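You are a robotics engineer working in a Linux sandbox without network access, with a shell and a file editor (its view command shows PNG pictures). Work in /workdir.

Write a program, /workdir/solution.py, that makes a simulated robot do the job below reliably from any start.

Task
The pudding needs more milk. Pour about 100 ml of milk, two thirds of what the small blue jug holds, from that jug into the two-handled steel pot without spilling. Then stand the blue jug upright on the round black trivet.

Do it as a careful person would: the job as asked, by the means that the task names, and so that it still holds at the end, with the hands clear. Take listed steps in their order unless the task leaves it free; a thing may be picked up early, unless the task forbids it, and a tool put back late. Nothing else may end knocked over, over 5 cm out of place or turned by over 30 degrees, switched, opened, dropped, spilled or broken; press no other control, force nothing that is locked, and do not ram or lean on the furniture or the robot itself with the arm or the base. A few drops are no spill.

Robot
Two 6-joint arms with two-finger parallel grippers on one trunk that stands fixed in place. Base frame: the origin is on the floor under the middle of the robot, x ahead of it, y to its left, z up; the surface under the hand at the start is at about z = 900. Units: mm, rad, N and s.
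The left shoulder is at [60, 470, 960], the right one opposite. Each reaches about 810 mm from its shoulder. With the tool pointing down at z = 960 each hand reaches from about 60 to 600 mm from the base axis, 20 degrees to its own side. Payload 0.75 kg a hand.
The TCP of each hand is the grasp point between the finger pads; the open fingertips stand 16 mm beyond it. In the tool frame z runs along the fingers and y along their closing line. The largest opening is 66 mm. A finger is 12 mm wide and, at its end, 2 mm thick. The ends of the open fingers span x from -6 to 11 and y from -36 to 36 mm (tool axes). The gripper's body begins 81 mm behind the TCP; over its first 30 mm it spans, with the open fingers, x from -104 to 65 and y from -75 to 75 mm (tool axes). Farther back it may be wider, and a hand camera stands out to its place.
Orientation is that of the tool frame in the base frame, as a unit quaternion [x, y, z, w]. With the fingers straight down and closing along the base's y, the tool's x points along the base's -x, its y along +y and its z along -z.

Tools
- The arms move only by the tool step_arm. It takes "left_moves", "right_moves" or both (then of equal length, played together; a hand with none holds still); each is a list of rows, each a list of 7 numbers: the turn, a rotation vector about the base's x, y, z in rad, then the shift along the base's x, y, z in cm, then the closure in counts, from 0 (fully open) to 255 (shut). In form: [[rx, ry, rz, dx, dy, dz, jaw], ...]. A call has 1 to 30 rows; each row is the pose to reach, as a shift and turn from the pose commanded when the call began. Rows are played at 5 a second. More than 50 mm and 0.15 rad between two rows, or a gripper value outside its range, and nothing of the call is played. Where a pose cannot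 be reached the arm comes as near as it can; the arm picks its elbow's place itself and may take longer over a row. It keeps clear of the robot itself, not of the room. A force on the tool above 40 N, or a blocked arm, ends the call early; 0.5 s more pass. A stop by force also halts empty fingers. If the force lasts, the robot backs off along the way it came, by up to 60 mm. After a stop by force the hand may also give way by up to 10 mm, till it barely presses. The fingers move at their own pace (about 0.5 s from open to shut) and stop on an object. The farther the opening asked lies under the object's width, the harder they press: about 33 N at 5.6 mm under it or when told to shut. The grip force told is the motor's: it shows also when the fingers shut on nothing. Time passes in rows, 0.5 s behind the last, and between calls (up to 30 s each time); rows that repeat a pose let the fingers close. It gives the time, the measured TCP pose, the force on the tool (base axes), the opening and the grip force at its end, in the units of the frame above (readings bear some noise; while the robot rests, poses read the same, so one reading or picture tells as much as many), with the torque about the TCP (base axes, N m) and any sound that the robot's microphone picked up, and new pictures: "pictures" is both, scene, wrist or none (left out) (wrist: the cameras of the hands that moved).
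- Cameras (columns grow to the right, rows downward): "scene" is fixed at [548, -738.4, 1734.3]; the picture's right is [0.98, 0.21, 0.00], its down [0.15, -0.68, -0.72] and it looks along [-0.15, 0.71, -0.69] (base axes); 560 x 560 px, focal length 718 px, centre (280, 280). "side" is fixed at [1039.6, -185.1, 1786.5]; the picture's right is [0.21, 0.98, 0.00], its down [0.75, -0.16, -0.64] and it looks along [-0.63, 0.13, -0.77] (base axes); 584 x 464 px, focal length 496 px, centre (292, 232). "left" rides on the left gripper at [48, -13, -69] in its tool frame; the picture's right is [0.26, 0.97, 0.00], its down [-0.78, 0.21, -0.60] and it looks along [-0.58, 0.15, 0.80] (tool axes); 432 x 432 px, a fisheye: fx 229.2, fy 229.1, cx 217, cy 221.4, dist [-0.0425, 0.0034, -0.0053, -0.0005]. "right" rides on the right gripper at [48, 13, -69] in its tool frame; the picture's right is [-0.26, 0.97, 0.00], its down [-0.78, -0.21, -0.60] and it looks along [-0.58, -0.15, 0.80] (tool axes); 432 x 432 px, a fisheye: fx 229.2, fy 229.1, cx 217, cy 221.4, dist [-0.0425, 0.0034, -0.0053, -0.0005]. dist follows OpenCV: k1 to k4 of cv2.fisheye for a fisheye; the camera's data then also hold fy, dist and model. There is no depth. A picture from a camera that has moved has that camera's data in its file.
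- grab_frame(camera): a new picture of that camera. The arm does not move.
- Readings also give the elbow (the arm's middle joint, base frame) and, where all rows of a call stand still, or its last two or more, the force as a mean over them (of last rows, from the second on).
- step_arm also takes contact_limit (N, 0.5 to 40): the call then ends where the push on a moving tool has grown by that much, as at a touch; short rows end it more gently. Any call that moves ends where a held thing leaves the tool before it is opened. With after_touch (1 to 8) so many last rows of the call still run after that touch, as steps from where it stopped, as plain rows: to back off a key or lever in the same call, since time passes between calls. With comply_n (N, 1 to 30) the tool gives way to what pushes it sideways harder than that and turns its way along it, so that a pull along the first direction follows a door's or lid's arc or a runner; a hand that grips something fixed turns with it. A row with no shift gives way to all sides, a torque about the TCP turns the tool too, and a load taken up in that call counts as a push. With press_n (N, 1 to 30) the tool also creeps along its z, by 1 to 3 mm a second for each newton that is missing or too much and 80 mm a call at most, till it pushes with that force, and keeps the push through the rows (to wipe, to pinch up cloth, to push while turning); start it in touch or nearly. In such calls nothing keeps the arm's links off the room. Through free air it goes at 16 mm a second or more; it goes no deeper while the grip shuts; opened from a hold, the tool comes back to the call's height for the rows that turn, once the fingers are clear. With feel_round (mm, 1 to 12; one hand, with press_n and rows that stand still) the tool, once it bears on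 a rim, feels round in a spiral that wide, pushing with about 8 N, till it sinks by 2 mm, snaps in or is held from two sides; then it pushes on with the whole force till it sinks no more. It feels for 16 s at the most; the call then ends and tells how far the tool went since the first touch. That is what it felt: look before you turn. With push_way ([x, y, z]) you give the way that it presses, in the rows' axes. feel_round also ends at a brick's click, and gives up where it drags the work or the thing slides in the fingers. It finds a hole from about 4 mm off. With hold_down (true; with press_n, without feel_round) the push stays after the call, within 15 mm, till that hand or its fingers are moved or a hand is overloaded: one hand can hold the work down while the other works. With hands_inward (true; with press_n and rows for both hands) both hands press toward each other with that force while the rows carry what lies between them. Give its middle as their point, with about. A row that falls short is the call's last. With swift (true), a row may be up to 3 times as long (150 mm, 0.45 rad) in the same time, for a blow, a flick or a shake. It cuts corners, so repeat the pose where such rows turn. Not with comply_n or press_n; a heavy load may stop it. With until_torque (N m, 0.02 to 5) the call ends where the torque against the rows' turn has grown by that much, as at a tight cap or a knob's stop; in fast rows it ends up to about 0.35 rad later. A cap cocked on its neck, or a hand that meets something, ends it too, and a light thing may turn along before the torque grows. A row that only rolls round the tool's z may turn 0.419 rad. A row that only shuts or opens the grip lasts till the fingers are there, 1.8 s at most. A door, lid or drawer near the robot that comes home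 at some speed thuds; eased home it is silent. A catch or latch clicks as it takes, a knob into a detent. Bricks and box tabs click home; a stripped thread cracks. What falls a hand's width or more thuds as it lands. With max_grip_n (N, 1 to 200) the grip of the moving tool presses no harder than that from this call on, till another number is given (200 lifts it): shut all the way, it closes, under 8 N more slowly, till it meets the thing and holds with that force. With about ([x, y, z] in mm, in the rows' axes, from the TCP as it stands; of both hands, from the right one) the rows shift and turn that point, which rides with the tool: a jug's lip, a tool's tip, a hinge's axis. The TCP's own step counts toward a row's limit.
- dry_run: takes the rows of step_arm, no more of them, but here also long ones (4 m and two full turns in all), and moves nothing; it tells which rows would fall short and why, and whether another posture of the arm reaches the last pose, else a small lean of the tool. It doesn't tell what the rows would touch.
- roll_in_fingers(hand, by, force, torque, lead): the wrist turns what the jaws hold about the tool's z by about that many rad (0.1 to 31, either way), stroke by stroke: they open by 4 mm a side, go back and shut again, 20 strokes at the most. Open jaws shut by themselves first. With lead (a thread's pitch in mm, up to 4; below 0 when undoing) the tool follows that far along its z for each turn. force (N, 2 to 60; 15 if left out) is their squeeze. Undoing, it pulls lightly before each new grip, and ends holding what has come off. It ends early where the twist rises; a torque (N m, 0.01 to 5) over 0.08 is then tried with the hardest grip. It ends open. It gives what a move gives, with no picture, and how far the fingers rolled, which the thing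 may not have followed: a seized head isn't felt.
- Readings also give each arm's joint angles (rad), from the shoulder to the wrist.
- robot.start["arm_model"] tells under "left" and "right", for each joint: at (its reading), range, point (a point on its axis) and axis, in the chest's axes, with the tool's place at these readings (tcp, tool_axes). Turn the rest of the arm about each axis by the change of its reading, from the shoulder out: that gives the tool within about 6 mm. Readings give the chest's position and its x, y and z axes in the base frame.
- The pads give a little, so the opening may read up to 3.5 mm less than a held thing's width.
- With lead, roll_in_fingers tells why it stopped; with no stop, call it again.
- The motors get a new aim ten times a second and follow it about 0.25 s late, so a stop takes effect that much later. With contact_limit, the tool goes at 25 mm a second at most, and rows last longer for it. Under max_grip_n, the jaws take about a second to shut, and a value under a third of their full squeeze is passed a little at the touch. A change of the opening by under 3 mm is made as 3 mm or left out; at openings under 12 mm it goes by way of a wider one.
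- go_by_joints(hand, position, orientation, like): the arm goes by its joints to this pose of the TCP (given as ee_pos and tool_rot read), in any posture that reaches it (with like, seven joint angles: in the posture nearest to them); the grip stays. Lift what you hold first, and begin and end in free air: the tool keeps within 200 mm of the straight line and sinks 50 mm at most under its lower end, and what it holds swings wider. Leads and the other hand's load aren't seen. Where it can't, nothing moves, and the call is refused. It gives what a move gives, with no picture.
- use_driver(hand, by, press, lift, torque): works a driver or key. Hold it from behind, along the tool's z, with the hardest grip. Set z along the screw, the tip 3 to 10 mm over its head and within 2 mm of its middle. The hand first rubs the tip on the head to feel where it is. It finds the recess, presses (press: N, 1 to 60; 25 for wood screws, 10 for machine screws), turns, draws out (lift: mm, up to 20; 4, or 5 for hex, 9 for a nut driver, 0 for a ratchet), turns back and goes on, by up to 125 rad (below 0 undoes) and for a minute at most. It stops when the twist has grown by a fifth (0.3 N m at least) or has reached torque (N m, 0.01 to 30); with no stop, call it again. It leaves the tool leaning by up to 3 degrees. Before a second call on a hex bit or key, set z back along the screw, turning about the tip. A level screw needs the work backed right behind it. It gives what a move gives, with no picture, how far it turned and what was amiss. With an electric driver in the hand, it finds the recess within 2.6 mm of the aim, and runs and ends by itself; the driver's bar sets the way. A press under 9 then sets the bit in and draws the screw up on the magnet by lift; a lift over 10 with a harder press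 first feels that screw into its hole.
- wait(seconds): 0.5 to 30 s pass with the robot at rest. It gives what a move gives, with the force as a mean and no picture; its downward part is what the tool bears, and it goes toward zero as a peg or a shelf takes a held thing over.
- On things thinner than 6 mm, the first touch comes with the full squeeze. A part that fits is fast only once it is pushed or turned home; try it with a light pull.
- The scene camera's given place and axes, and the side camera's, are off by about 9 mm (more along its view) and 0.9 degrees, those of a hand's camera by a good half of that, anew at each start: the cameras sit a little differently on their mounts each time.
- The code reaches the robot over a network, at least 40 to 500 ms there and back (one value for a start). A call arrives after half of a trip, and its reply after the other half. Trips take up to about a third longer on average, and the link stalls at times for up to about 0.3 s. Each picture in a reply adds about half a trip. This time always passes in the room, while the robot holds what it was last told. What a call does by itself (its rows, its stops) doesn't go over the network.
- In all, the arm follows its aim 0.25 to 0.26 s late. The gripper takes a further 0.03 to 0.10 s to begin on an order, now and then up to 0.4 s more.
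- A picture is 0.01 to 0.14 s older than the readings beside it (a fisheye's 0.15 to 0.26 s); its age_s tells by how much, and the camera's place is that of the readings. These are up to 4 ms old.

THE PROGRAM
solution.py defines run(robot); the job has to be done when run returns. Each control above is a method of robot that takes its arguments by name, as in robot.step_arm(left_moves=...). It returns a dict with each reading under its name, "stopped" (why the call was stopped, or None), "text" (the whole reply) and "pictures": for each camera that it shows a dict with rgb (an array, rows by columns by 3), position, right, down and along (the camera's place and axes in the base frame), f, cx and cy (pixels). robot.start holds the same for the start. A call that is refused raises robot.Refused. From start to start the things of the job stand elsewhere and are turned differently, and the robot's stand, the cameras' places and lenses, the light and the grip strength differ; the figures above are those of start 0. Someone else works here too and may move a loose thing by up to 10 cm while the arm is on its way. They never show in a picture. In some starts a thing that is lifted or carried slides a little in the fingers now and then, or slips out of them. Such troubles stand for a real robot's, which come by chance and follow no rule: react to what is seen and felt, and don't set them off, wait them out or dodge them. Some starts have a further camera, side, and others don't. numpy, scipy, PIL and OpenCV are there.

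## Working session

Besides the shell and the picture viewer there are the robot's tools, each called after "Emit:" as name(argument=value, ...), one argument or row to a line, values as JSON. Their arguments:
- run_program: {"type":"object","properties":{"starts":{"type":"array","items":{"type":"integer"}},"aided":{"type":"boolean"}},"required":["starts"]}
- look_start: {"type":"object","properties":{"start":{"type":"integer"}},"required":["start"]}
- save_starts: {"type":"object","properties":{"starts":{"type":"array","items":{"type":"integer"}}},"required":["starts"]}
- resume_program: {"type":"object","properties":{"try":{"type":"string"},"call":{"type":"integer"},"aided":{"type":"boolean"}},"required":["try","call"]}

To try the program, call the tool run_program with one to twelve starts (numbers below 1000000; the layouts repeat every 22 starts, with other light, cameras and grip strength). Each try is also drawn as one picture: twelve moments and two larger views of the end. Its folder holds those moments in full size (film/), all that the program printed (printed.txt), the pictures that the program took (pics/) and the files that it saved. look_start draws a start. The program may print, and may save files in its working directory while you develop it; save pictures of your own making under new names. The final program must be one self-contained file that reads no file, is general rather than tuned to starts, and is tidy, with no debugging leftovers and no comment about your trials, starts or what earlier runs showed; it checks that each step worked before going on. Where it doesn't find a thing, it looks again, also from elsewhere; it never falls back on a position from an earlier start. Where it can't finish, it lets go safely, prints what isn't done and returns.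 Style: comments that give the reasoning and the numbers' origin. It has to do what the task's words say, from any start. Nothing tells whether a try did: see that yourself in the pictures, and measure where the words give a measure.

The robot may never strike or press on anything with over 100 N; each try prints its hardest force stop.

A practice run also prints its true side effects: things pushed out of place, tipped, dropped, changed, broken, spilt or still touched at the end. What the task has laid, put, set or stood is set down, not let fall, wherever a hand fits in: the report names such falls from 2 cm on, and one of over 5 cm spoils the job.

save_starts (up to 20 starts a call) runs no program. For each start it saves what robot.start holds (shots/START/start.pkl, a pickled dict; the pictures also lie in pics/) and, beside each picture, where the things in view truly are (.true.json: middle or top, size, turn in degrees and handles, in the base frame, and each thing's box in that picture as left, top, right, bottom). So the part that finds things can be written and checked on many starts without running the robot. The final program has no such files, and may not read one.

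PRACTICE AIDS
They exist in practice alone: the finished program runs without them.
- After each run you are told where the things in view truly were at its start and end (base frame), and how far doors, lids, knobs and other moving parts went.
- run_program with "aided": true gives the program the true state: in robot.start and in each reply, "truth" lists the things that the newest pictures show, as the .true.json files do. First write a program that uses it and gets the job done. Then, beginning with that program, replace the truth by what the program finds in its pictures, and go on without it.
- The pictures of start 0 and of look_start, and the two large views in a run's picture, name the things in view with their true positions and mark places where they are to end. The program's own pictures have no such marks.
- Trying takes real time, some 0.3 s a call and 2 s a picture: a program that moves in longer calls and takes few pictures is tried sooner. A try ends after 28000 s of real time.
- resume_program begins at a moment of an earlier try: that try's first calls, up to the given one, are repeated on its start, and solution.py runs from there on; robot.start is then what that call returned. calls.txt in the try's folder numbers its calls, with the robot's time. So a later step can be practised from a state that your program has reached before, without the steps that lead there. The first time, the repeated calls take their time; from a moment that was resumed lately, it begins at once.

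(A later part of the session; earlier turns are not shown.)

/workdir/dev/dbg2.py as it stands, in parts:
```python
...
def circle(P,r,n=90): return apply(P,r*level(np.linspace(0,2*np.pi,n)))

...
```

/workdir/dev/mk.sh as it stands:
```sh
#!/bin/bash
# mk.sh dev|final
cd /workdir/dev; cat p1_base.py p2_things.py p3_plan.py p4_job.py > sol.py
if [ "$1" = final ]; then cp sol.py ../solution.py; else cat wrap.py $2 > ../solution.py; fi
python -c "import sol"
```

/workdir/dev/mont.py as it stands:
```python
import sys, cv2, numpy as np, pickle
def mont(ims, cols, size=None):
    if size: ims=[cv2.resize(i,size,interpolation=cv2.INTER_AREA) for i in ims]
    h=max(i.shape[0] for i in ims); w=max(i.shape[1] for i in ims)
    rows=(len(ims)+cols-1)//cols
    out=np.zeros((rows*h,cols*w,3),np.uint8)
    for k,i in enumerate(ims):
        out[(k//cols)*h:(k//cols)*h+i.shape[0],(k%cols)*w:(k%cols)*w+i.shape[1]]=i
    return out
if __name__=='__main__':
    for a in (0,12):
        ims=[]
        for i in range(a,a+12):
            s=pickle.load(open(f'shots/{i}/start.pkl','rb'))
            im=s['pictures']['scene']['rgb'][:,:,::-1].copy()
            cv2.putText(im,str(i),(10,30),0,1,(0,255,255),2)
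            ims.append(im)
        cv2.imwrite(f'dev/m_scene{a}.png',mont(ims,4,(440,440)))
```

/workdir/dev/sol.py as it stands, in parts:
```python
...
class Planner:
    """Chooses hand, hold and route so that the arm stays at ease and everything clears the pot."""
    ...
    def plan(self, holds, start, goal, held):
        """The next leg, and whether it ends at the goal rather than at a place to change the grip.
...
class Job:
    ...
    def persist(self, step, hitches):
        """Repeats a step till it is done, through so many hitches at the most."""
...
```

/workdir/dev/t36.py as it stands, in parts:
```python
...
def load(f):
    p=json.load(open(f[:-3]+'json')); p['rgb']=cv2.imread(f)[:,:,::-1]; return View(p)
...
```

```bash
cd /workdir; grep -E " plan |sight|check_hold|find_bare|find_ears" runs/038_start165/log.txt | cut -c1-175 | sed 's/askew.*mid/mid/' | head -80
```

```text
3 6s sight [290.5  37.2 903.3] [  0.3   4.5 102.6] mid [303.  28. 950.] yaw -77 tilt 0.0  F7
5 6s find_bare array(1084, 3) 
8 17s find_ears 1.780 
8 17s find_bare array(1675, 3) 
8 17s plan (Leg(10 right [13.7 23.6 84.5] [ 42.4 153.7  -0.6] to [ 336.   -80.  1000.    -3.4    0. ]), False) 
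10 22s sight [298.4  57.8 904.2] [ -0.8  -2.4 101. ] mid [297.  36. 950.] yaw -79 tilt 0.0  F19
18 30s check_hold None True grasp [13.8 22.  83. ] [ 42.3 153.9   2.8] open 4.8 mid [298.  36. 953.] yaw -80 tilt 2.3  F17
21 34s check_hold None True grasp [13.8 22.2 83. ] [ 42.2 154.    2.6] open 4.8 mid [301.  37. 967.] yaw -79 tilt 0.2  F26
22 34s plan (Leg(20 right [13.8 22.2 83. ] [ 42.2 154.    2.6] to [ 336.    -80.   1000.     -3.93    0.  ]), False) 
24 39s check_hold None True grasp [13.8 22.5 83. ] [ 42.2 154.1   2.3] open 4.8 mid [324. -28. 963.] yaw -62 tilt 0.9  F22
28 44s check_hold None True grasp [13.9 22.7 83.2] [ 42.5 154.    2. ] open 4.8 mid [351. -93. 969.] yaw -45 tilt 0.1  F19
43 61s sight [340.5 -75.9 902.9] [ -2.   -2.6 134.5] mid [348. -92. 950.] yaw -46 tilt 0.0  F20
44 61s find_bare array(1903, 3) 
45 61s find_bare array(790, 3) 
45 61s plan (Leg(-7 right [ -7.1 -26.4  84.5] [ 19.7 159.3 -10.6] to [ 336.    -50.   1000.     -6.54    0.  ]), False) 
47 70s sight [340.8 -79.3 900.3] [ -1.9  -2.3 134.5] mid [348. -96. 950.] yaw -45 tilt 0.0  F20
62 86s check_hold None True grasp [ -5.3 -25.9  83.9] [ 18.3 159.9 -11.2] open 4.8 mid [348. -96. 950.] yaw -46 tilt 1.1  F21
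66 91s check_hold None True grasp [ -5.8 -26.1  84.3] [ 18.6 159.9 -11.4] open 4.8 mid [348. -97. 967.] yaw -45 tilt 0.7  F14
68 91s plan (Leg(20 right [ -5.8 -26.1  84.3] [ 18.6 159.9 -11.4] to [ 336.    -80.   1000.     -3.93    0.  ]), False) 
70 97s check_hold None True grasp [ -5.7 -26.1  84.2] [ 18.7 159.9 -11.3] open 4.8 mid [348. -91. 971.] yaw -45 tilt 0.6  F16
88 118s sight [341.4 -73.6 901.3] [ -2.2  -2.2 135. ] mid [349. -89. 950.] yaw -45 tilt 0.0  F22
89 118s find_bare array(2408, 3) 
90 118s find_bare array(753, 3) 
90 118s plan (Leg(-6 right [ -7.1 -26.4  84.5] [ 19.7 159.3 -10.6] to [ 336.    -62.   1000.     -6.54    0.  ]), False) 
92 127s sight [341.  -72.8 899.8] [ -1.8  -2.2 134.8] mid [348. -89. 950.] yaw -45 tilt 0.0  F19
105 142s check_hold None True grasp [ -4.6 -26.2  84.7] [ 15.2 159.8 -10.1] open 5.0 mid [350. -88. 950.] yaw -48 tilt 0.3  F17
108 145s check_hold None True grasp [ -4.  -26.1  83.9] [ 15.1 160.4 -10.2] open 4.8 mid [350. -88. 970.] yaw -45 tilt 0.9  F13
110 145s plan (Leg(20 right [ -4.  -26.1  83.9] [ 15.1 160.4 -10.2] to [ 336.    -80.   1000.     -3.93    0.  ]), False) 
112 152s check_hold None True grasp [ -4.2 -26.2  84. ] [ 15.3 160.4  -9.9] open 4.8 mid [348. -92. 962.] yaw -45 tilt 0.6  F22
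129 170s sight [341.6 -74.  901.1] [ -2.   -2.3 134.7] mid [349. -90. 950.] yaw -45 tilt 0.0  F22
130 170s find_bare array(2443, 3) 
131 170s find_bare array(762, 3) 
131 170s plan (Leg(10 right [13.7 23.6 84.5] [ 42.4 153.7  -0.6] to [ 336.    -68.   1000.     -4.19    0.  ]), False) 
133 179s sight [340.6 -69.4 901.9] [ -1.9  -2.6 134.5] mid [347. -86. 950.] yaw -45 tilt 0.0  F16
144 191s check_hold None True grasp [13.4 23.  84.5] [ 41.  153.9   1.4] open 4.8 mid [349. -87. 951.] yaw -46 tilt 1.0  F19
148 196s check_hold None True grasp [13.3 23.  84.5] [ 41.4 153.9   1.5] open 4.8 mid [349. -86. 967.] yaw -44 tilt 0.4  F19
149 196s plan (Leg(-2 right [13.3 23.  84.5] [ 41.4 153.9   1.5] to [ 336.    -80.   1000.     -4.19    0.  ]), False) 
151 202s check_hold None True grasp [13.4 23.  84.5] [ 41.4 153.9   1.5] open 4.8 mid [347. -94. 969.] yaw -60 tilt 0.7  F19
166 220s sight [340.1 -75.6 902.8] [ -1.9  -2.5 118.4] mid [343. -94. 950.] yaw -62 tilt 0.0  F19
167 220s find_bare array(1849, 3) 
168 220s find_bare array(782, 3) 
168 220s plan (Leg(18 right [ 0.  27.3 84.5] [  1.2 159.9   7. ] to [ 336.    -56.   1000.     -6.54    0.  ]), False) 
170 228s sight [338.  -74.4 901.6] [ -1.   -2.9 118.2] mid [341. -95. 950.] yaw -62 tilt 0.0  F18
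186 246s check_hold None True grasp [ 0.3 26.2 81. ] [ -3.5 161.4  12.1] open 5.4 mid [341. -99. 951.] yaw -65 tilt 2.7  F19
188 248s check_hold None True grasp [-0.6 26.6 81.3] [ -5.2 161.4  11.3] open 5.4 mid [342. -95. 965.] yaw -63 tilt 1.0  F20
189 248s plan (Leg(19 right [-0.6 26.6 81.3] [ -5.2 161.4  11.3] to [ 336.    -62.   1000.     -6.81    0.  ]), False) 
194 266s check_hold None True grasp [-0.5 26.9 81.6] [ -5.  161.5  11. ] open 5.4 mid [319. -52. 966.] yaw 150 tilt 0.4  F23
212 286s sight [344.5 -62.  902.1] [ -0.7  -0.9 -28.9] mid [327. -51. 950.] yaw 151 tilt 0.0  F24
213 286s find_bare array(1828, 3) 
214 286s find_bare array(982, 3) 
214 286s plan (Leg(18 right [-13.6 -23.6  84.5] [-170.3   47.1   32.1] to [ 336.    -80.   1000.     -1.57    0.  ]), False) 
217 300s sight [343.1 -54.5 901.3] [  2.1  -1.2 -29.2] mid [322. -51. 950.] yaw 151 tilt 0.0  F15
231 317s check_hold None True grasp [-13.5 -22.3  85.6] [170.2 -47.2 -32.4] open 4.8 mid [323. -49. 952.] yaw 150 tilt 0.8  F18
234 320s check_hold None True grasp [-13.5 -22.4  85.7] [170.4 -47.5 -32.3] open 4.8 mid [322. -48. 968.] yaw 150 tilt 0.7  F20
236 320s plan (Leg(19 right [-13.5 -22.4  85.7] [170.4 -47.5 -32.3] to [ 336.    -80.   1000.     -1.83    0.  ]), False) 
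239 332s check_hold None True grasp [-13.6 -21.9  85.8] [169.8 -48.  -32.3] open 4.8 mid [340. -63. 970.] yaw 76 tilt 1.2  F20
256 351s sight [342.8 -72.1 904.8] [   2.4   -1.4 -105.2] mid [342. -55. 950.] yaw 75 tilt 0.0  F18
257 351s find_bare array(1697, 3) 
258 351s find_bare array(846, 3) 
258 351s plan (Leg(14 right [  0.  -27.3  84.5] [172.4  -1.3 -30.4] to [ 515.46 -100.54 1100.92   -1.86    1.26]), True) 
260 356s sight [341.8 -70.7 903.1] [   2.6   -1.2 -105.5] mid [340. -54. 950.] yaw 75 tilt 0.0  F16
271 368s check_hold None True grasp [ -1.3 -26.6  83.3] [170.9  -4.  -30. ] open 5.2 mid [340. -54. 951.] yaw 77 tilt 1.7  F16
273 370s check_hold None True grasp [ -1.4 -26.8  83.8] [171.2  -4.7 -30.1] open 5.2 mid [342. -56. 967.] yaw 75 tilt 0.5  F12
274 370s plan (Leg(12 right [ -1.4 -26.8  83.8] [171.2  -4.7 -30.1] to [ 513.29 -109.21 1100.86   -2.04    1.26]), True) 
276 375s check_hold None True grasp [ -1.6 -26.5  83.7] [170.9  -5.6 -30.1] open 5.2 mid [ 344. -122.  990.] yaw 73 tilt 2.1  F16
279 380s check_hold None True grasp [ -1.7 -26.4  83.5] [170.9  -5.4 -29.9] open 5.2 mid [ 343. -198. 1029.] yaw 69 tilt 5.9  F15
282 385s check_hold None True grasp [ -1.6 -26.5  83.6] [170.9  -5.2 -30. ] open 5.2 mid [ 405. -187. 1085.] yaw 63 tilt 11.5  F18
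312 457s check_hold None True grasp [ -1.7 -26.5  83.8] [171.   -5.9 -29.9] open 5.0 mid [ 402. -185. 1092.] yaw 63 tilt 12.5  F17
313 457s plan (Leg(12 right [ -1.7 -26.5  83.8] [171.   -5.9 -29.9] to [ 336.    -38.   1000.     -1.57    0.  ]), False) 
315 462s check_hold None True grasp [ -1.9 -26.4  83.4] [170.8  -6.  -29.6] open 5.0 mid [ 342. -191. 1033.] yaw 77 tilt 6.8  F14
318 467s check_hold None True grasp [ -1.5 -26.8  83.7] [171.2  -5.  -29.8] open 5.0 mid [ 339. -105.  996.] yaw 82 tilt 2.9  F16
321 472s check_hold None True grasp [ -1.5 -26.9  84.1] [171.3  -5.5 -29.9] open 5.0 mid [334. -21. 965.] yaw 91 tilt 0.4  F19
335 488s sight [341.7 -33.2 902.8] [  2.5  -1.3 -90.1] mid [336. -17. 950.] yaw 90 tilt 0.0  F19
337 490s sight [340.1 -34.8 901.8] [  1.2  -1.2 -89.8] mid [335. -16. 950.] yaw 90 tilt 0.0  F14
338 490s find_bare array(1905, 3) 
339 490s find_bare array(917, 3) 
339 490s plan (Leg(0 left [ 13.7 -23.6  84.5] [-42.4 153.7   0.6] to [ 546.    206.   1018.     -1.05    0.  ]), True) 
343 505s sight [331.  -48.9 900.9] [ -3.9   0.3 -88.7] mid [338. -24. 950.] yaw 91 tilt 0.0  F19
355 519s check_hold None True grasp [ 14.1 -21.9  84.4] [-42.5 153.7  -1.1] open 4.8 mid [335. -26. 951.] yaw 91 tilt 1.4  F27
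360 524s check_hold None True grasp [ 14.1 -22.1  84.7] [-42.8 153.6  -0.9] open 4.8 mid [338. -27. 970.] yaw 92 tilt 0.4  F26
```

```bash
cd /workdir/dev; cp sol.py final_v3.py; cat t8.py; cat > t48.py <<'EOF'
# replays a logged run through the code that made it and keeps the planner's inputs
from dbg2 import *
import final_v3 as S, time
class Replay:
    class Refused(Exception): pass
    def __init__(s,L): s.L=L; s.i=0; s.start=L[0][2]
    def __getattr__(s,n):
        def call(**k):
            s.i+=1; assert s.L[s.i][0]==n,(s.i,n); return s.L[s.i][2]
        return call
cases=[]
for run in sys.argv[1:]:
    R=Replay(pickle.load(open(f'/workdir/runs/{run}/log.pkl','rb'))); job=S.Job(R); plan=S.Planner.plan
    def spy(p,holds,start,goal,held):
        t=time.process_time(); r=plan(p,holds,start,goal,held)
        g=('pour',goal.pot,goal.first,goal.tilts[-1]) if isinstance(goal,S.Pouring) else ('stand',goal.states,goal.costs)
        cases.append(dict(run=run,i=R.i,pot=job.pot,ears=job.ears,trivet=job.trivet,bare=job.bare,hold=tuple(holds[0]) if held else None,start=start,goal=g,old=(r[0].merit,r[1],r[0].keys[-1]),t=time.process_time()-t)); return r
    S.Planner.plan=spy
    try: job.persist(job.work,10)
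    except AssertionError as e: print('diverged',e)
    S.Planner.plan=plan
pickle.dump(cases,open('cases.pkl','wb'))
for c in cases: print(c['run'],c['i'],c['goal'][0],c['hold'] is not None,c['start'].round(1),c['pot'],c['old'],round(c['t'],1))
c=cases[3]; im=np.full((700,900,3),255,'uint8'); P=lambda X:(int(450-X[1]),int(800-X[0]))
for b in c['bare']: cv2.circle(im,P(b),1,(0,150,0),-1)
cv2.circle(im,P(c['pot']),115,(0,0,0)); cv2.circle(im,P(c['trivet']),90,(0,0,0)); cv2.circle(im,P(cases[0]['start']),37,(255,0,0))
cv2.imwrite('out.png',im)
EOF
time python t48.py 038_start165
```

```text
from dbg2 import *
import time
def onto(trivet):
    j=Job.__new__(Job); j.trivet=trivet; j.tips=[]; j.counter_ends=[EDGE-8]; return j.on_trivet()
for i in map(int,sys.argv[1:]):
    s,th=shot(i); Jt=true_jug(th['milk jug'])
    EDGE=745+max(t['centre'][1] for f in glob.glob(f'/workdir/shots/{i%22}/pics/*.true.json')+glob.glob(f'/workdir/shots/{i%22+22}/pics/*.true.json') for t in json.load(open(f))['things'] if t['name']=='ramekin')
    pot=np.r_[th['steel pot']['centre'][:2],RIM_Z]; tr=np.r_[th['trivet']['centre'][:2],TRIVET_Z]; ears=rad(th['steel pot']['yaw'])
    bare=box(np.arange(pot[0]-290+56,500,6),np.arange(-150,250,6),[COUNTER])
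    t0=time.time(); P=Planner(pot,ears,tr,bare)
    msg=f"{i} d{norm((tr-SHOULDER['left'])[:2]):.0f}"
    st=state_of(Jt); holds=HOLDS; held=False
    for goal in (Pouring(pot,rad(54),rad(73)),onto(tr)):
        for n in range(5):
            leg,final=P.plan(holds,st,goal,held)
            if leg.hold is None: msg+=' NONE'; break
            g=leg.hold.grasp
            J=posed(np.r_[leg.path,between(leg.keys,4)]); M=J@g; e=ease(M,leg.hold.side); c=P.clearance(np.concatenate([apply(J, JUG.hull), apply(M, HAND_HULL)], 1)).min()
            msg+=f" [{leg.hold.side[0]} {leg.merit:.0f} e{e.min():.0f} w{deg(heading(g[:3,3])):.0f} l{deg(np.arccos(-g[2,2])):.0f} h{(norm(np.diff(leg.path[:,:3],axis=0),axis=1)*(leg.path[1:,2]>1045)).sum():.0f} {leg.keys[-1,:2].round() if not(final and isinstance(goal,Pouring)) else 'POUR'}]"
            if final: st=leg.keys[0]; holds=[leg.hold._replace(cost=0)]; held=True; break
            st=leg.keys[-1]; holds=HOLDS; held=False
    print(msg,round(time.time()-t0,1),leg.hold and (posed(leg.keys[-1])[:2,3]-tr[:2]).round(),deg(leg.keys[-1,4]).round(),flush=True)
038_start165 8 pour False [ 298.7   46.4 1000.    -4.5    0. ] [ 556. -102. 1001.] (np.float64(9.958832238906549), False, array([ 336. ,  -80. , 1000. ,   -3.4,    0. ])) 0.8
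038_start165 22 pour True [ 297.2   54.8 1017.1   -4.5    0. ] [ 526.  -98. 1001.] (np.float64(19.701974999627396), False, array([ 336.  ,  -80.  , 1000.  ,   -3.93,    0.  ])) 1.6
038_start165 45 pour False [ 334.8  -79.2 1000.    -3.9    0. ] [ 520. -104. 1001.] (np.float64(-6.737352388921707), False, array([ 336.  ,  -50.  , 1000.  ,   -6.54,    0.  ])) 5.6
038_start165 68 pour True [ 335.2  -83.3 1016.4   -3.9    0. ] [ 534. -120. 1001.] (np.float64(19.99960641900883), False, array([ 336.  ,  -80.  , 1000.  ,   -3.93,    0.  ])) 3.6
038_start165 90 pour False [ 335.7  -76.  1000.    -3.9    0. ] [ 522. -104. 1001.] (np.float64(-6.012389736515061), False, array([ 336.  ,  -62.  , 1000.  ,   -6.54,    0.  ])) 6.0
038_start165 110 pour True [ 337.5  -75.4 1019.8   -3.9   -0. ] [ 534. -120. 1001.] (np.float64(19.998880386743622), False, array([ 336.  ,  -80.  , 1000.  ,   -3.93,    0.  ])) 3.7
038_start165 131 pour False [ 335.9  -76.8 1000.    -3.9    0. ] [ 524. -102. 1001.] (np.float64(9.722592856067124), False, array([ 336.  ,  -68.  , 1000.  ,   -4.19,    0.  ])) 4.6
038_start165 149 pour True [ 336.1  -73.2 1017.    -3.9    0. ] [ 524. -112. 1001.] (np.float64(-1.8722658430880408), False, array([ 336.  ,  -80.  , 1000.  ,   -4.19,    0.  ])) 3.1
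038_start165 168 pour False [ 333.9  -78.1 1000.    -4.2    0. ] [ 522. -102. 1001.] (np.float64(18.023306261743528), False, array([ 336.  ,  -56.  , 1000.  ,   -6.54,    0.  ])) 3.6
038_start165 189 pour True [ 334.   -77.7 1015.3   -4.2    0. ] [ 520. -112. 1001.] (np.float64(18.71325890035387), False, array([ 336.  ,  -62.  , 1000.  ,   -6.81,    0.  ])) 3.4
038_start165 214 pour False [ 342.7  -59.7 1000.    -0.5   -0. ] [ 524. -116. 1001.] (np.float64(17.603609402913108), False, array([ 336.  ,  -80.  , 1000.  ,   -1.57,    0.  ])) 3.5
038_start165 236 pour True [ 338.8  -56.6 1017.6   -0.5    0. ] [ 524. -116. 1001.] (np.float64(19.342520838862193), False, array([ 336.  ,  -80.  , 1000.  ,   -1.83,    0.  ])) 3.3
038_start165 258 pour False [ 336.9  -72.9 1000.    -1.8    0. ] [ 524. -102. 1001.] (np.float64(14.488303665837725), True, array([ 515.46, -100.54, 1100.92,   -1.86,    1.26])) 0.1
038_start165 274 pour True [ 337.1  -73.9 1017.5   -1.8   -0. ] [ 520. -110. 1001.] (np.float64(12.397238064755324), True, array([ 513.29, -109.21, 1100.86,   -2.04,    1.26])) 0.1
038_start165 313 stand True [ 389.3 -211.1 1137.    -2.     0.2] [ 524. -114. 1001.] (np.float64(12.267755930143274), False, array([ 336.  ,  -38.  , 1000.  ,   -1.57,    0.  ])) 0.5
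038_start165 339 stand False [ 334.9  -34.9 1000.    -1.6    0. ] [ 520. -102. 1001.] (np.float64(0.13046092592989567), True, array([ 546.  ,  206.  , 1018.  ,   -1.05,    0.  ])) 0.0
038_start165 362 stand True [ 338.3  -44.6 1020.4   -1.5   -0. ] [ 528. -118. 1001.] (np.float64(14.811126223817293), True, array([ 546.  ,  206.  , 1018.  ,   -1.05,    0.  ])) 0.0
real	1m24.871s
user	1m24.184s
sys	0m0.349s
```

View /workdir/dev/out.png

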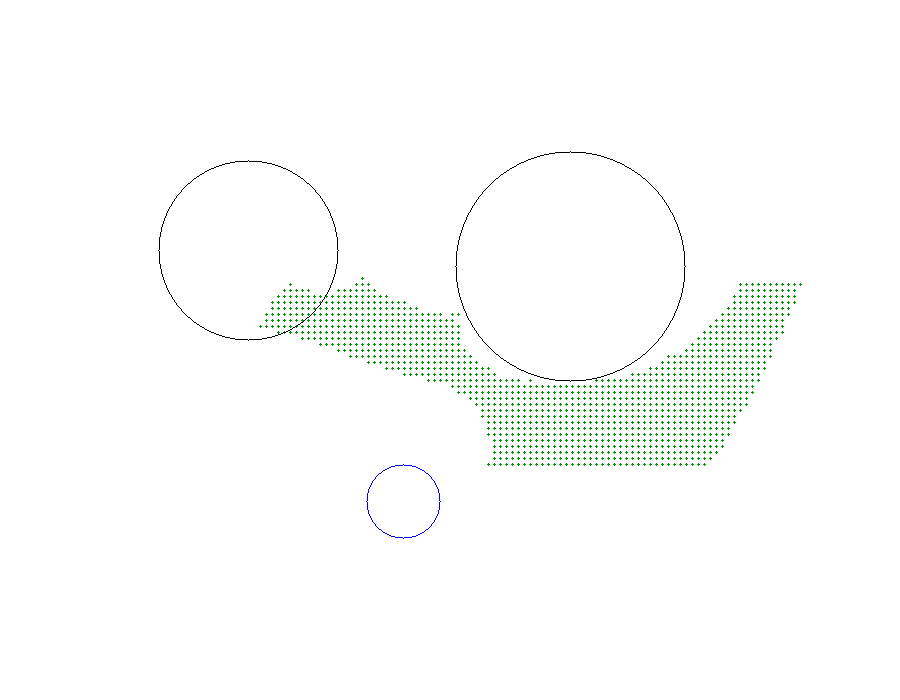

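```bash
cd /workdir/dev && ./mk.sh final && md5sum ../solution.py final_v3.py && wc -l ../solution.py p1_base.py p2_things.py p3_plan.py p4_job.py && cat p3_plan.py
```

```text
52035683e170502bc5e5345e6e7c6199  ../solution.py
52035683e170502bc5e5345e6e7c6199  final_v3.py
  1482 ../solution.py
   476 p1_base.py
   271 p2_things.py
   197 p3_plan.py
   538 p4_job.py
  2964 total
# ------------------------------------------------------------------------------------------------ plans
# A state of the jug is x, y and z of its mouth, the heading of its spout, and its tilt toward the spout.
# A hold is a hand's pose in the jug's frame. Merits and costs are mm of room to spare.
Hold = namedtuple('Hold', 'side grasp cost pours')
Leg = namedtuple('Leg', 'merit hold path keys')
BACK = 85.  # this far back along the fingers their tips are 5 cm over the jug
LIFT = 18.  # how high the jug is carried: clear of the arm's 1 cm of sag, but with little way to fall if it slips
CLEAR, PLENTY, HOPELESS = 22., 20., -60.  # the least distance from the pot; merits that leave no wish, or no hope


def posed(state):
    R = rz(state[..., 3]) @ ry(state[..., 4])
    return frame(R, state[..., :3] - R @ MOUTH)


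def state_of(J):
    return np.r_[apply(J, MOUTH), heading(J[:3, 1]) - np.pi / 2, np.arctan2(-J[2, 0], J[2, 2])]


def raised(state, d):
    return state + d * np.eye(5)[2]


def between(keys, n):
    return np.concatenate([np.linspace(a, b, n + 1)[1:] for a, b in zip(keys, keys[1:])])


def standing(places, tilts=(0,)):
    """The jug's states with its foot on these places, at 24 headings each."""
    return np.array([[*(place + rz(yaw) @ ry(angle) @ MOUTH), yaw, angle]
                     for place in places for yaw in rad(np.arange(0, 360, 15)) for angle in tilts]).reshape(-1, 5)


def pinch(side, where, hand, lean):
    """A pinch of the wall, where degrees from the spout, with the tool leaning along the wall to either hand.

    The pads lie 15 mm under the rim, where the neck is straight enough for them not to creep, and 5 degrees
    outward like the wall below. The lean, toward the camera's side, keeps the wrist within reach. Only a
    pinch abreast of the spout that leans toward it ends up level, and out of the stream, when pouring.
    """
    R = rz(rad(where - 90)) @ rx(rad(5)) @ ry(hand * rad(lean)) @ np.diag([hand, -hand, -1.])
    cost = 3 * (hand == SENSE[side]) + 3 * (abs(where) in (45, 135)) + (lean - 20)  # the camera sees best outside
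    return Hold(side, frame(R, 27.3 * level(rad(where)) + 84.5 * UP), cost, where == 90 * hand)


# From 21 degrees of lean on, the inner finger's edge meets the rim, unless it comes to lie in the spout.
HOLDS = [pinch(side, sign * where, hand * sign, lean) for side in SHOULDER for sign in (1, -1)
         for where, hand, lean in [*itertools.product(range(45, 136, 15), (1, -1), [20]), (60, 1, 26)]]


def ease_at(holds, states):
    """For each hold and state of the standing jug: the room for coming, gripping and lifting."""
    M = posed(states) @ np.array([hold.grasp for hold in holds])[:, None]
    M = np.array([M, backed(M, BACK), shifted(M, LIFT * UP)])
    left = np.array([[hold.side == 'left'] for hold in holds])
    return np.minimum(np.where(left, ease(M, 'left'), ease(M, 'right')).min(0), PLENTY)


class Goal:
    """Where a leg is to end. A kind of goal lists its ways to end as their keys, their room and their costs."""

    def __init__(self):
        self.known = {}

    def ends(self, hold):
        """The best few ways to end with this hold."""
        name = hold.side, hold.pours, hold.grasp.tobytes()
        if name not in self.known:
            ways = [(min(room, PLENTY), cost, keys) for keys, room, cost in self.ways(hold) if room > HOPELESS]
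            self.known[name] = sorted(ways, key=lambda way: way[1] - way[0])[:10]
        return self.known[name]


class Standing(Goal):
    """Standing the jug in one of these states."""

    def __init__(self, states, costs=0.):
        super().__init__()
        self.states, self.costs = states, costs + np.zeros(len(states))

    def ways(self, hold):
        M = posed(self.states) @ hold.grasp
        room = ease(np.array([M, backed(M, 45), shifted(M, LIFT * UP)]), hold.side).min(0)
        return zip(np.stack([raised(self.states, LIFT), self.states], 1), room, self.costs)


class Pouring(Goal):
    """Tilting the jug over the pot, from well before the first drop up to the last tilt."""

    def __init__(self, pot, first, last):
        super().__init__()
        self.pot, self.first = pot, first
        self.tilts = np.r_[first - rad(14), np.linspace(first - rad(4), last, 4)]

    def state(self, hold, yaw, offset, angle):
        """The lip offset from the pot's middle toward the shoulder, and as low as the rim lets jug and hand go."""
        R = rz(yaw) @ ry(angle)
        lowest = ((np.r_[JUG.hull, apply(hold.grasp, HAND_HULL)] - LIP) @ R[2]).min()
        offset = offset + 280 * max(self.first - rad(4) - angle, 0)  # 5 mm a degree nearer while nothing can run yet
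        lip = self.pot + offset * unit((SHOULDER[hold.side] - self.pot) * FLAT) + (CLEAR + 4 - lowest) * UP
        return np.r_[lip + R @ (MOUTH - LIP), yaw, angle]

    def ways(self, hold):
        """The spout points back at the shoulder, some 25 degrees off that line so that the wrist stays bent."""
        home = (SHOULDER[hold.side] - self.pot) * FLAT
        for off, offset, near in itertools.product((15, 25, 35), (15, 30, 45), (420, 470)) if hold.pours else ():
            yaw = heading(home) + SENSE[hold.side] * rad(off)
            entry = self.pot + max(norm(home) - near, 120) * unit(home) + (MOUTH[2] + CLEAR + 10) * UP
            keys = np.array([np.r_[entry, yaw, rad(12)], *(self.state(hold, yaw, offset, t) for t in self.tilts)])
            yield keys, ease(posed(keys) @ hold.grasp, hold.side).min(), 0.3 * (offset - 15) + 0.1 * abs(off - 25)


class Planner:
    """Chooses hand, hold and route so that the arm stays at ease and everything clears the pot."""

    def __init__(self, pot, ears, trivet, bare):
        self.pot, self.ears, self.trivet = pot, [pot + s * EAR_AT * level(ears) for s in (1, -1)], trivet
        bare = bare[(self.clearance(bare) > 75) & (norm((bare - trivet) * FLAT, axis=1) > TRIVET_R + 75)]
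        left, right = (norm((bare - S) * FLAT, axis=1) for S in SHOULDER.values())
        # Places to change the grip at: the best for both arms alike, and those that favour either.
        picks = {np.maximum(left + bias, right - bias).argmin() for bias in (-70, -35, 0, 35, 70) if len(bare)}
        stops = standing(bare[sorted(picks)])
        self.stops = stops[self.clearance(apply(posed(stops), JUG.hull)).min(1) > CLEAR]

    def clearance(self, X):
        """How far points are from the pot, taken as three upright cylinders."""
        parts = [(self.pot, RIM_OUT), *((ear, EAR_R) for ear in self.ears)]
        return np.maximum(np.min([norm((X - c) * FLAT, axis=-1) - r for c, r in parts], 0), X[..., 2] - RIM_Z)

    def floor(self, states):
        """The least height of the carried jug's mouth; it has risen over the trivet 2 cm before the foot gets there."""
        near = np.clip((TRIVET_R + 80 - norm((states[..., :3] - self.trivet) * FLAT, axis=-1)) / 30, 0, 1)
        return COUNTER + near * (TRIVET_Z - COUNTER) + LIFT + MOUTH[2]

    def distance(self, hold, J):
        """How near jug and hand come to the pot in these poses of the jug."""
        return self.clearance(np.concatenate([apply(J, JUG.hull), apply(J @ hold.grasp, HAND_HULL)], -2)).min()

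    def route(self, hold, start, end):
        """The best way from start to the keys of end: turning either way round, bowed toward the shoulder or not.

        The jug stays low and upright for as much of the way as pot and reach allow.
        """
        short, share, legs = wrap(end[0, 3] - start[3]), np.linspace(0, 1, 33), []
        low, high, share = (start, end[0], share) if start[2] < end[0, 2] else (end[0], start, 1 - share)
        for spun, bow, climb in itertools.product((short, short - np.sign(short) * 2 * np.pi), (0, 60, 120),
                                                  ((0.85, 1), (0.5, 1), (0, 1), (0, 0.5))):
            keys = end + (start[3] + spun - end[0, 3]) * np.eye(5)[3]
            middle = (start + keys[0]) / 2
            middle[:3] += bow * unit((SHOULDER[hold.side] - middle[:3]) * FLAT)
            middle[0] = max(middle[0], min(start[0], end[0, 0]))  # not out over the counter's edge
            path = np.r_[[start], between([start, middle, keys[0]], 16)]
            path[:, 2] = np.maximum(np.interp(share, climb, [low[2], high[2]]), self.floor(path))
            path[:, 4] = np.interp(share, climb, [low[4], high[4]])
            J = posed(np.r_[path, between(keys, 4)])
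            M = J @ hold.grasp
            if abs(np.diff(inverse(M, hold.side), axis=0)).max() < 0.6:  # else a roll joint would pass its end
                room = ease(M, hold.side)
                # A tight spot at the start is the same for all routes; only what is tighter still counts.
                room = room[room < room[:2].min() - 2].min(initial=min(room[len(path):].min(), PLENTY))
                cost = 0.02 * bow + 0.5 * abs(spun) + 6 * (1.85 - sum(climb))
                legs.append(Leg(room - cost - 5 * max(CLEAR - self.distance(hold, J), 0), hold, path, keys))
        return max(legs, key=lambda leg: leg.merit, default=Leg(-np.inf, hold, None, None))

    def direct(self, holds, start, goal, held=False):
        """The best single leg. The room at its two ends bounds its merit, so only few routes need to be tried."""
        options = []
        for hold, here in zip(holds, [PLENTY] if held else ease_at(holds, start[None])[:, 0]):
            if here > HOPELESS:
                extra = hold.cost + PLENTY - here
                options += [(room, cost + extra, hold, keys) for room, cost, keys in goal.ends(hold)]
        best = Leg(-np.inf, None, None, None)
        for room, cost, hold, keys in sorted(options, key=lambda option: option[1] - option[0])[:30]:
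            if room - cost > best.merit + 2:
                leg = self.route(hold, start, keys)
                best = max(best, leg._replace(merit=min(room, leg.merit) - cost), key=lambda leg: leg.merit)
        return best

    def plan(self, holds, start, goal, held):
        """The next leg, and whether it ends at the goal rather than at a place to change the grip.

        What the legs lack of PLENTY adds up, and each change of grip has to be worth its while.
        """
        best = self.direct(holds, start, goal, held)
        if best.merit >= 0 or not len(self.stops):
            return best, True
        change, final, merit = PLENTY + 18, True, best.merit
        onward = np.array([self.direct(HOLDS, stop, goal).merit for stop in self.stops])
        at_stop = ease_at(HOLDS, self.stops) - [[hold.cost] for hold in HOLDS]
        hops = np.minimum(at_stop[:, :, None], at_stop[:, None]).max(0)
        onward = np.maximum(onward, (hops + onward).max(1) - change) - change  # or by way of a second stop
        for stop, rest in sorted(zip(self.stops, onward), key=lambda pair: -pair[1]):
            if PLENTY + rest > merit + 2:
                leg = self.direct(holds, start, Standing(stop[None]), held)
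                if leg.merit + rest > merit:
                    best, final, merit = leg, False, leg.merit + rest
        return best, final
```

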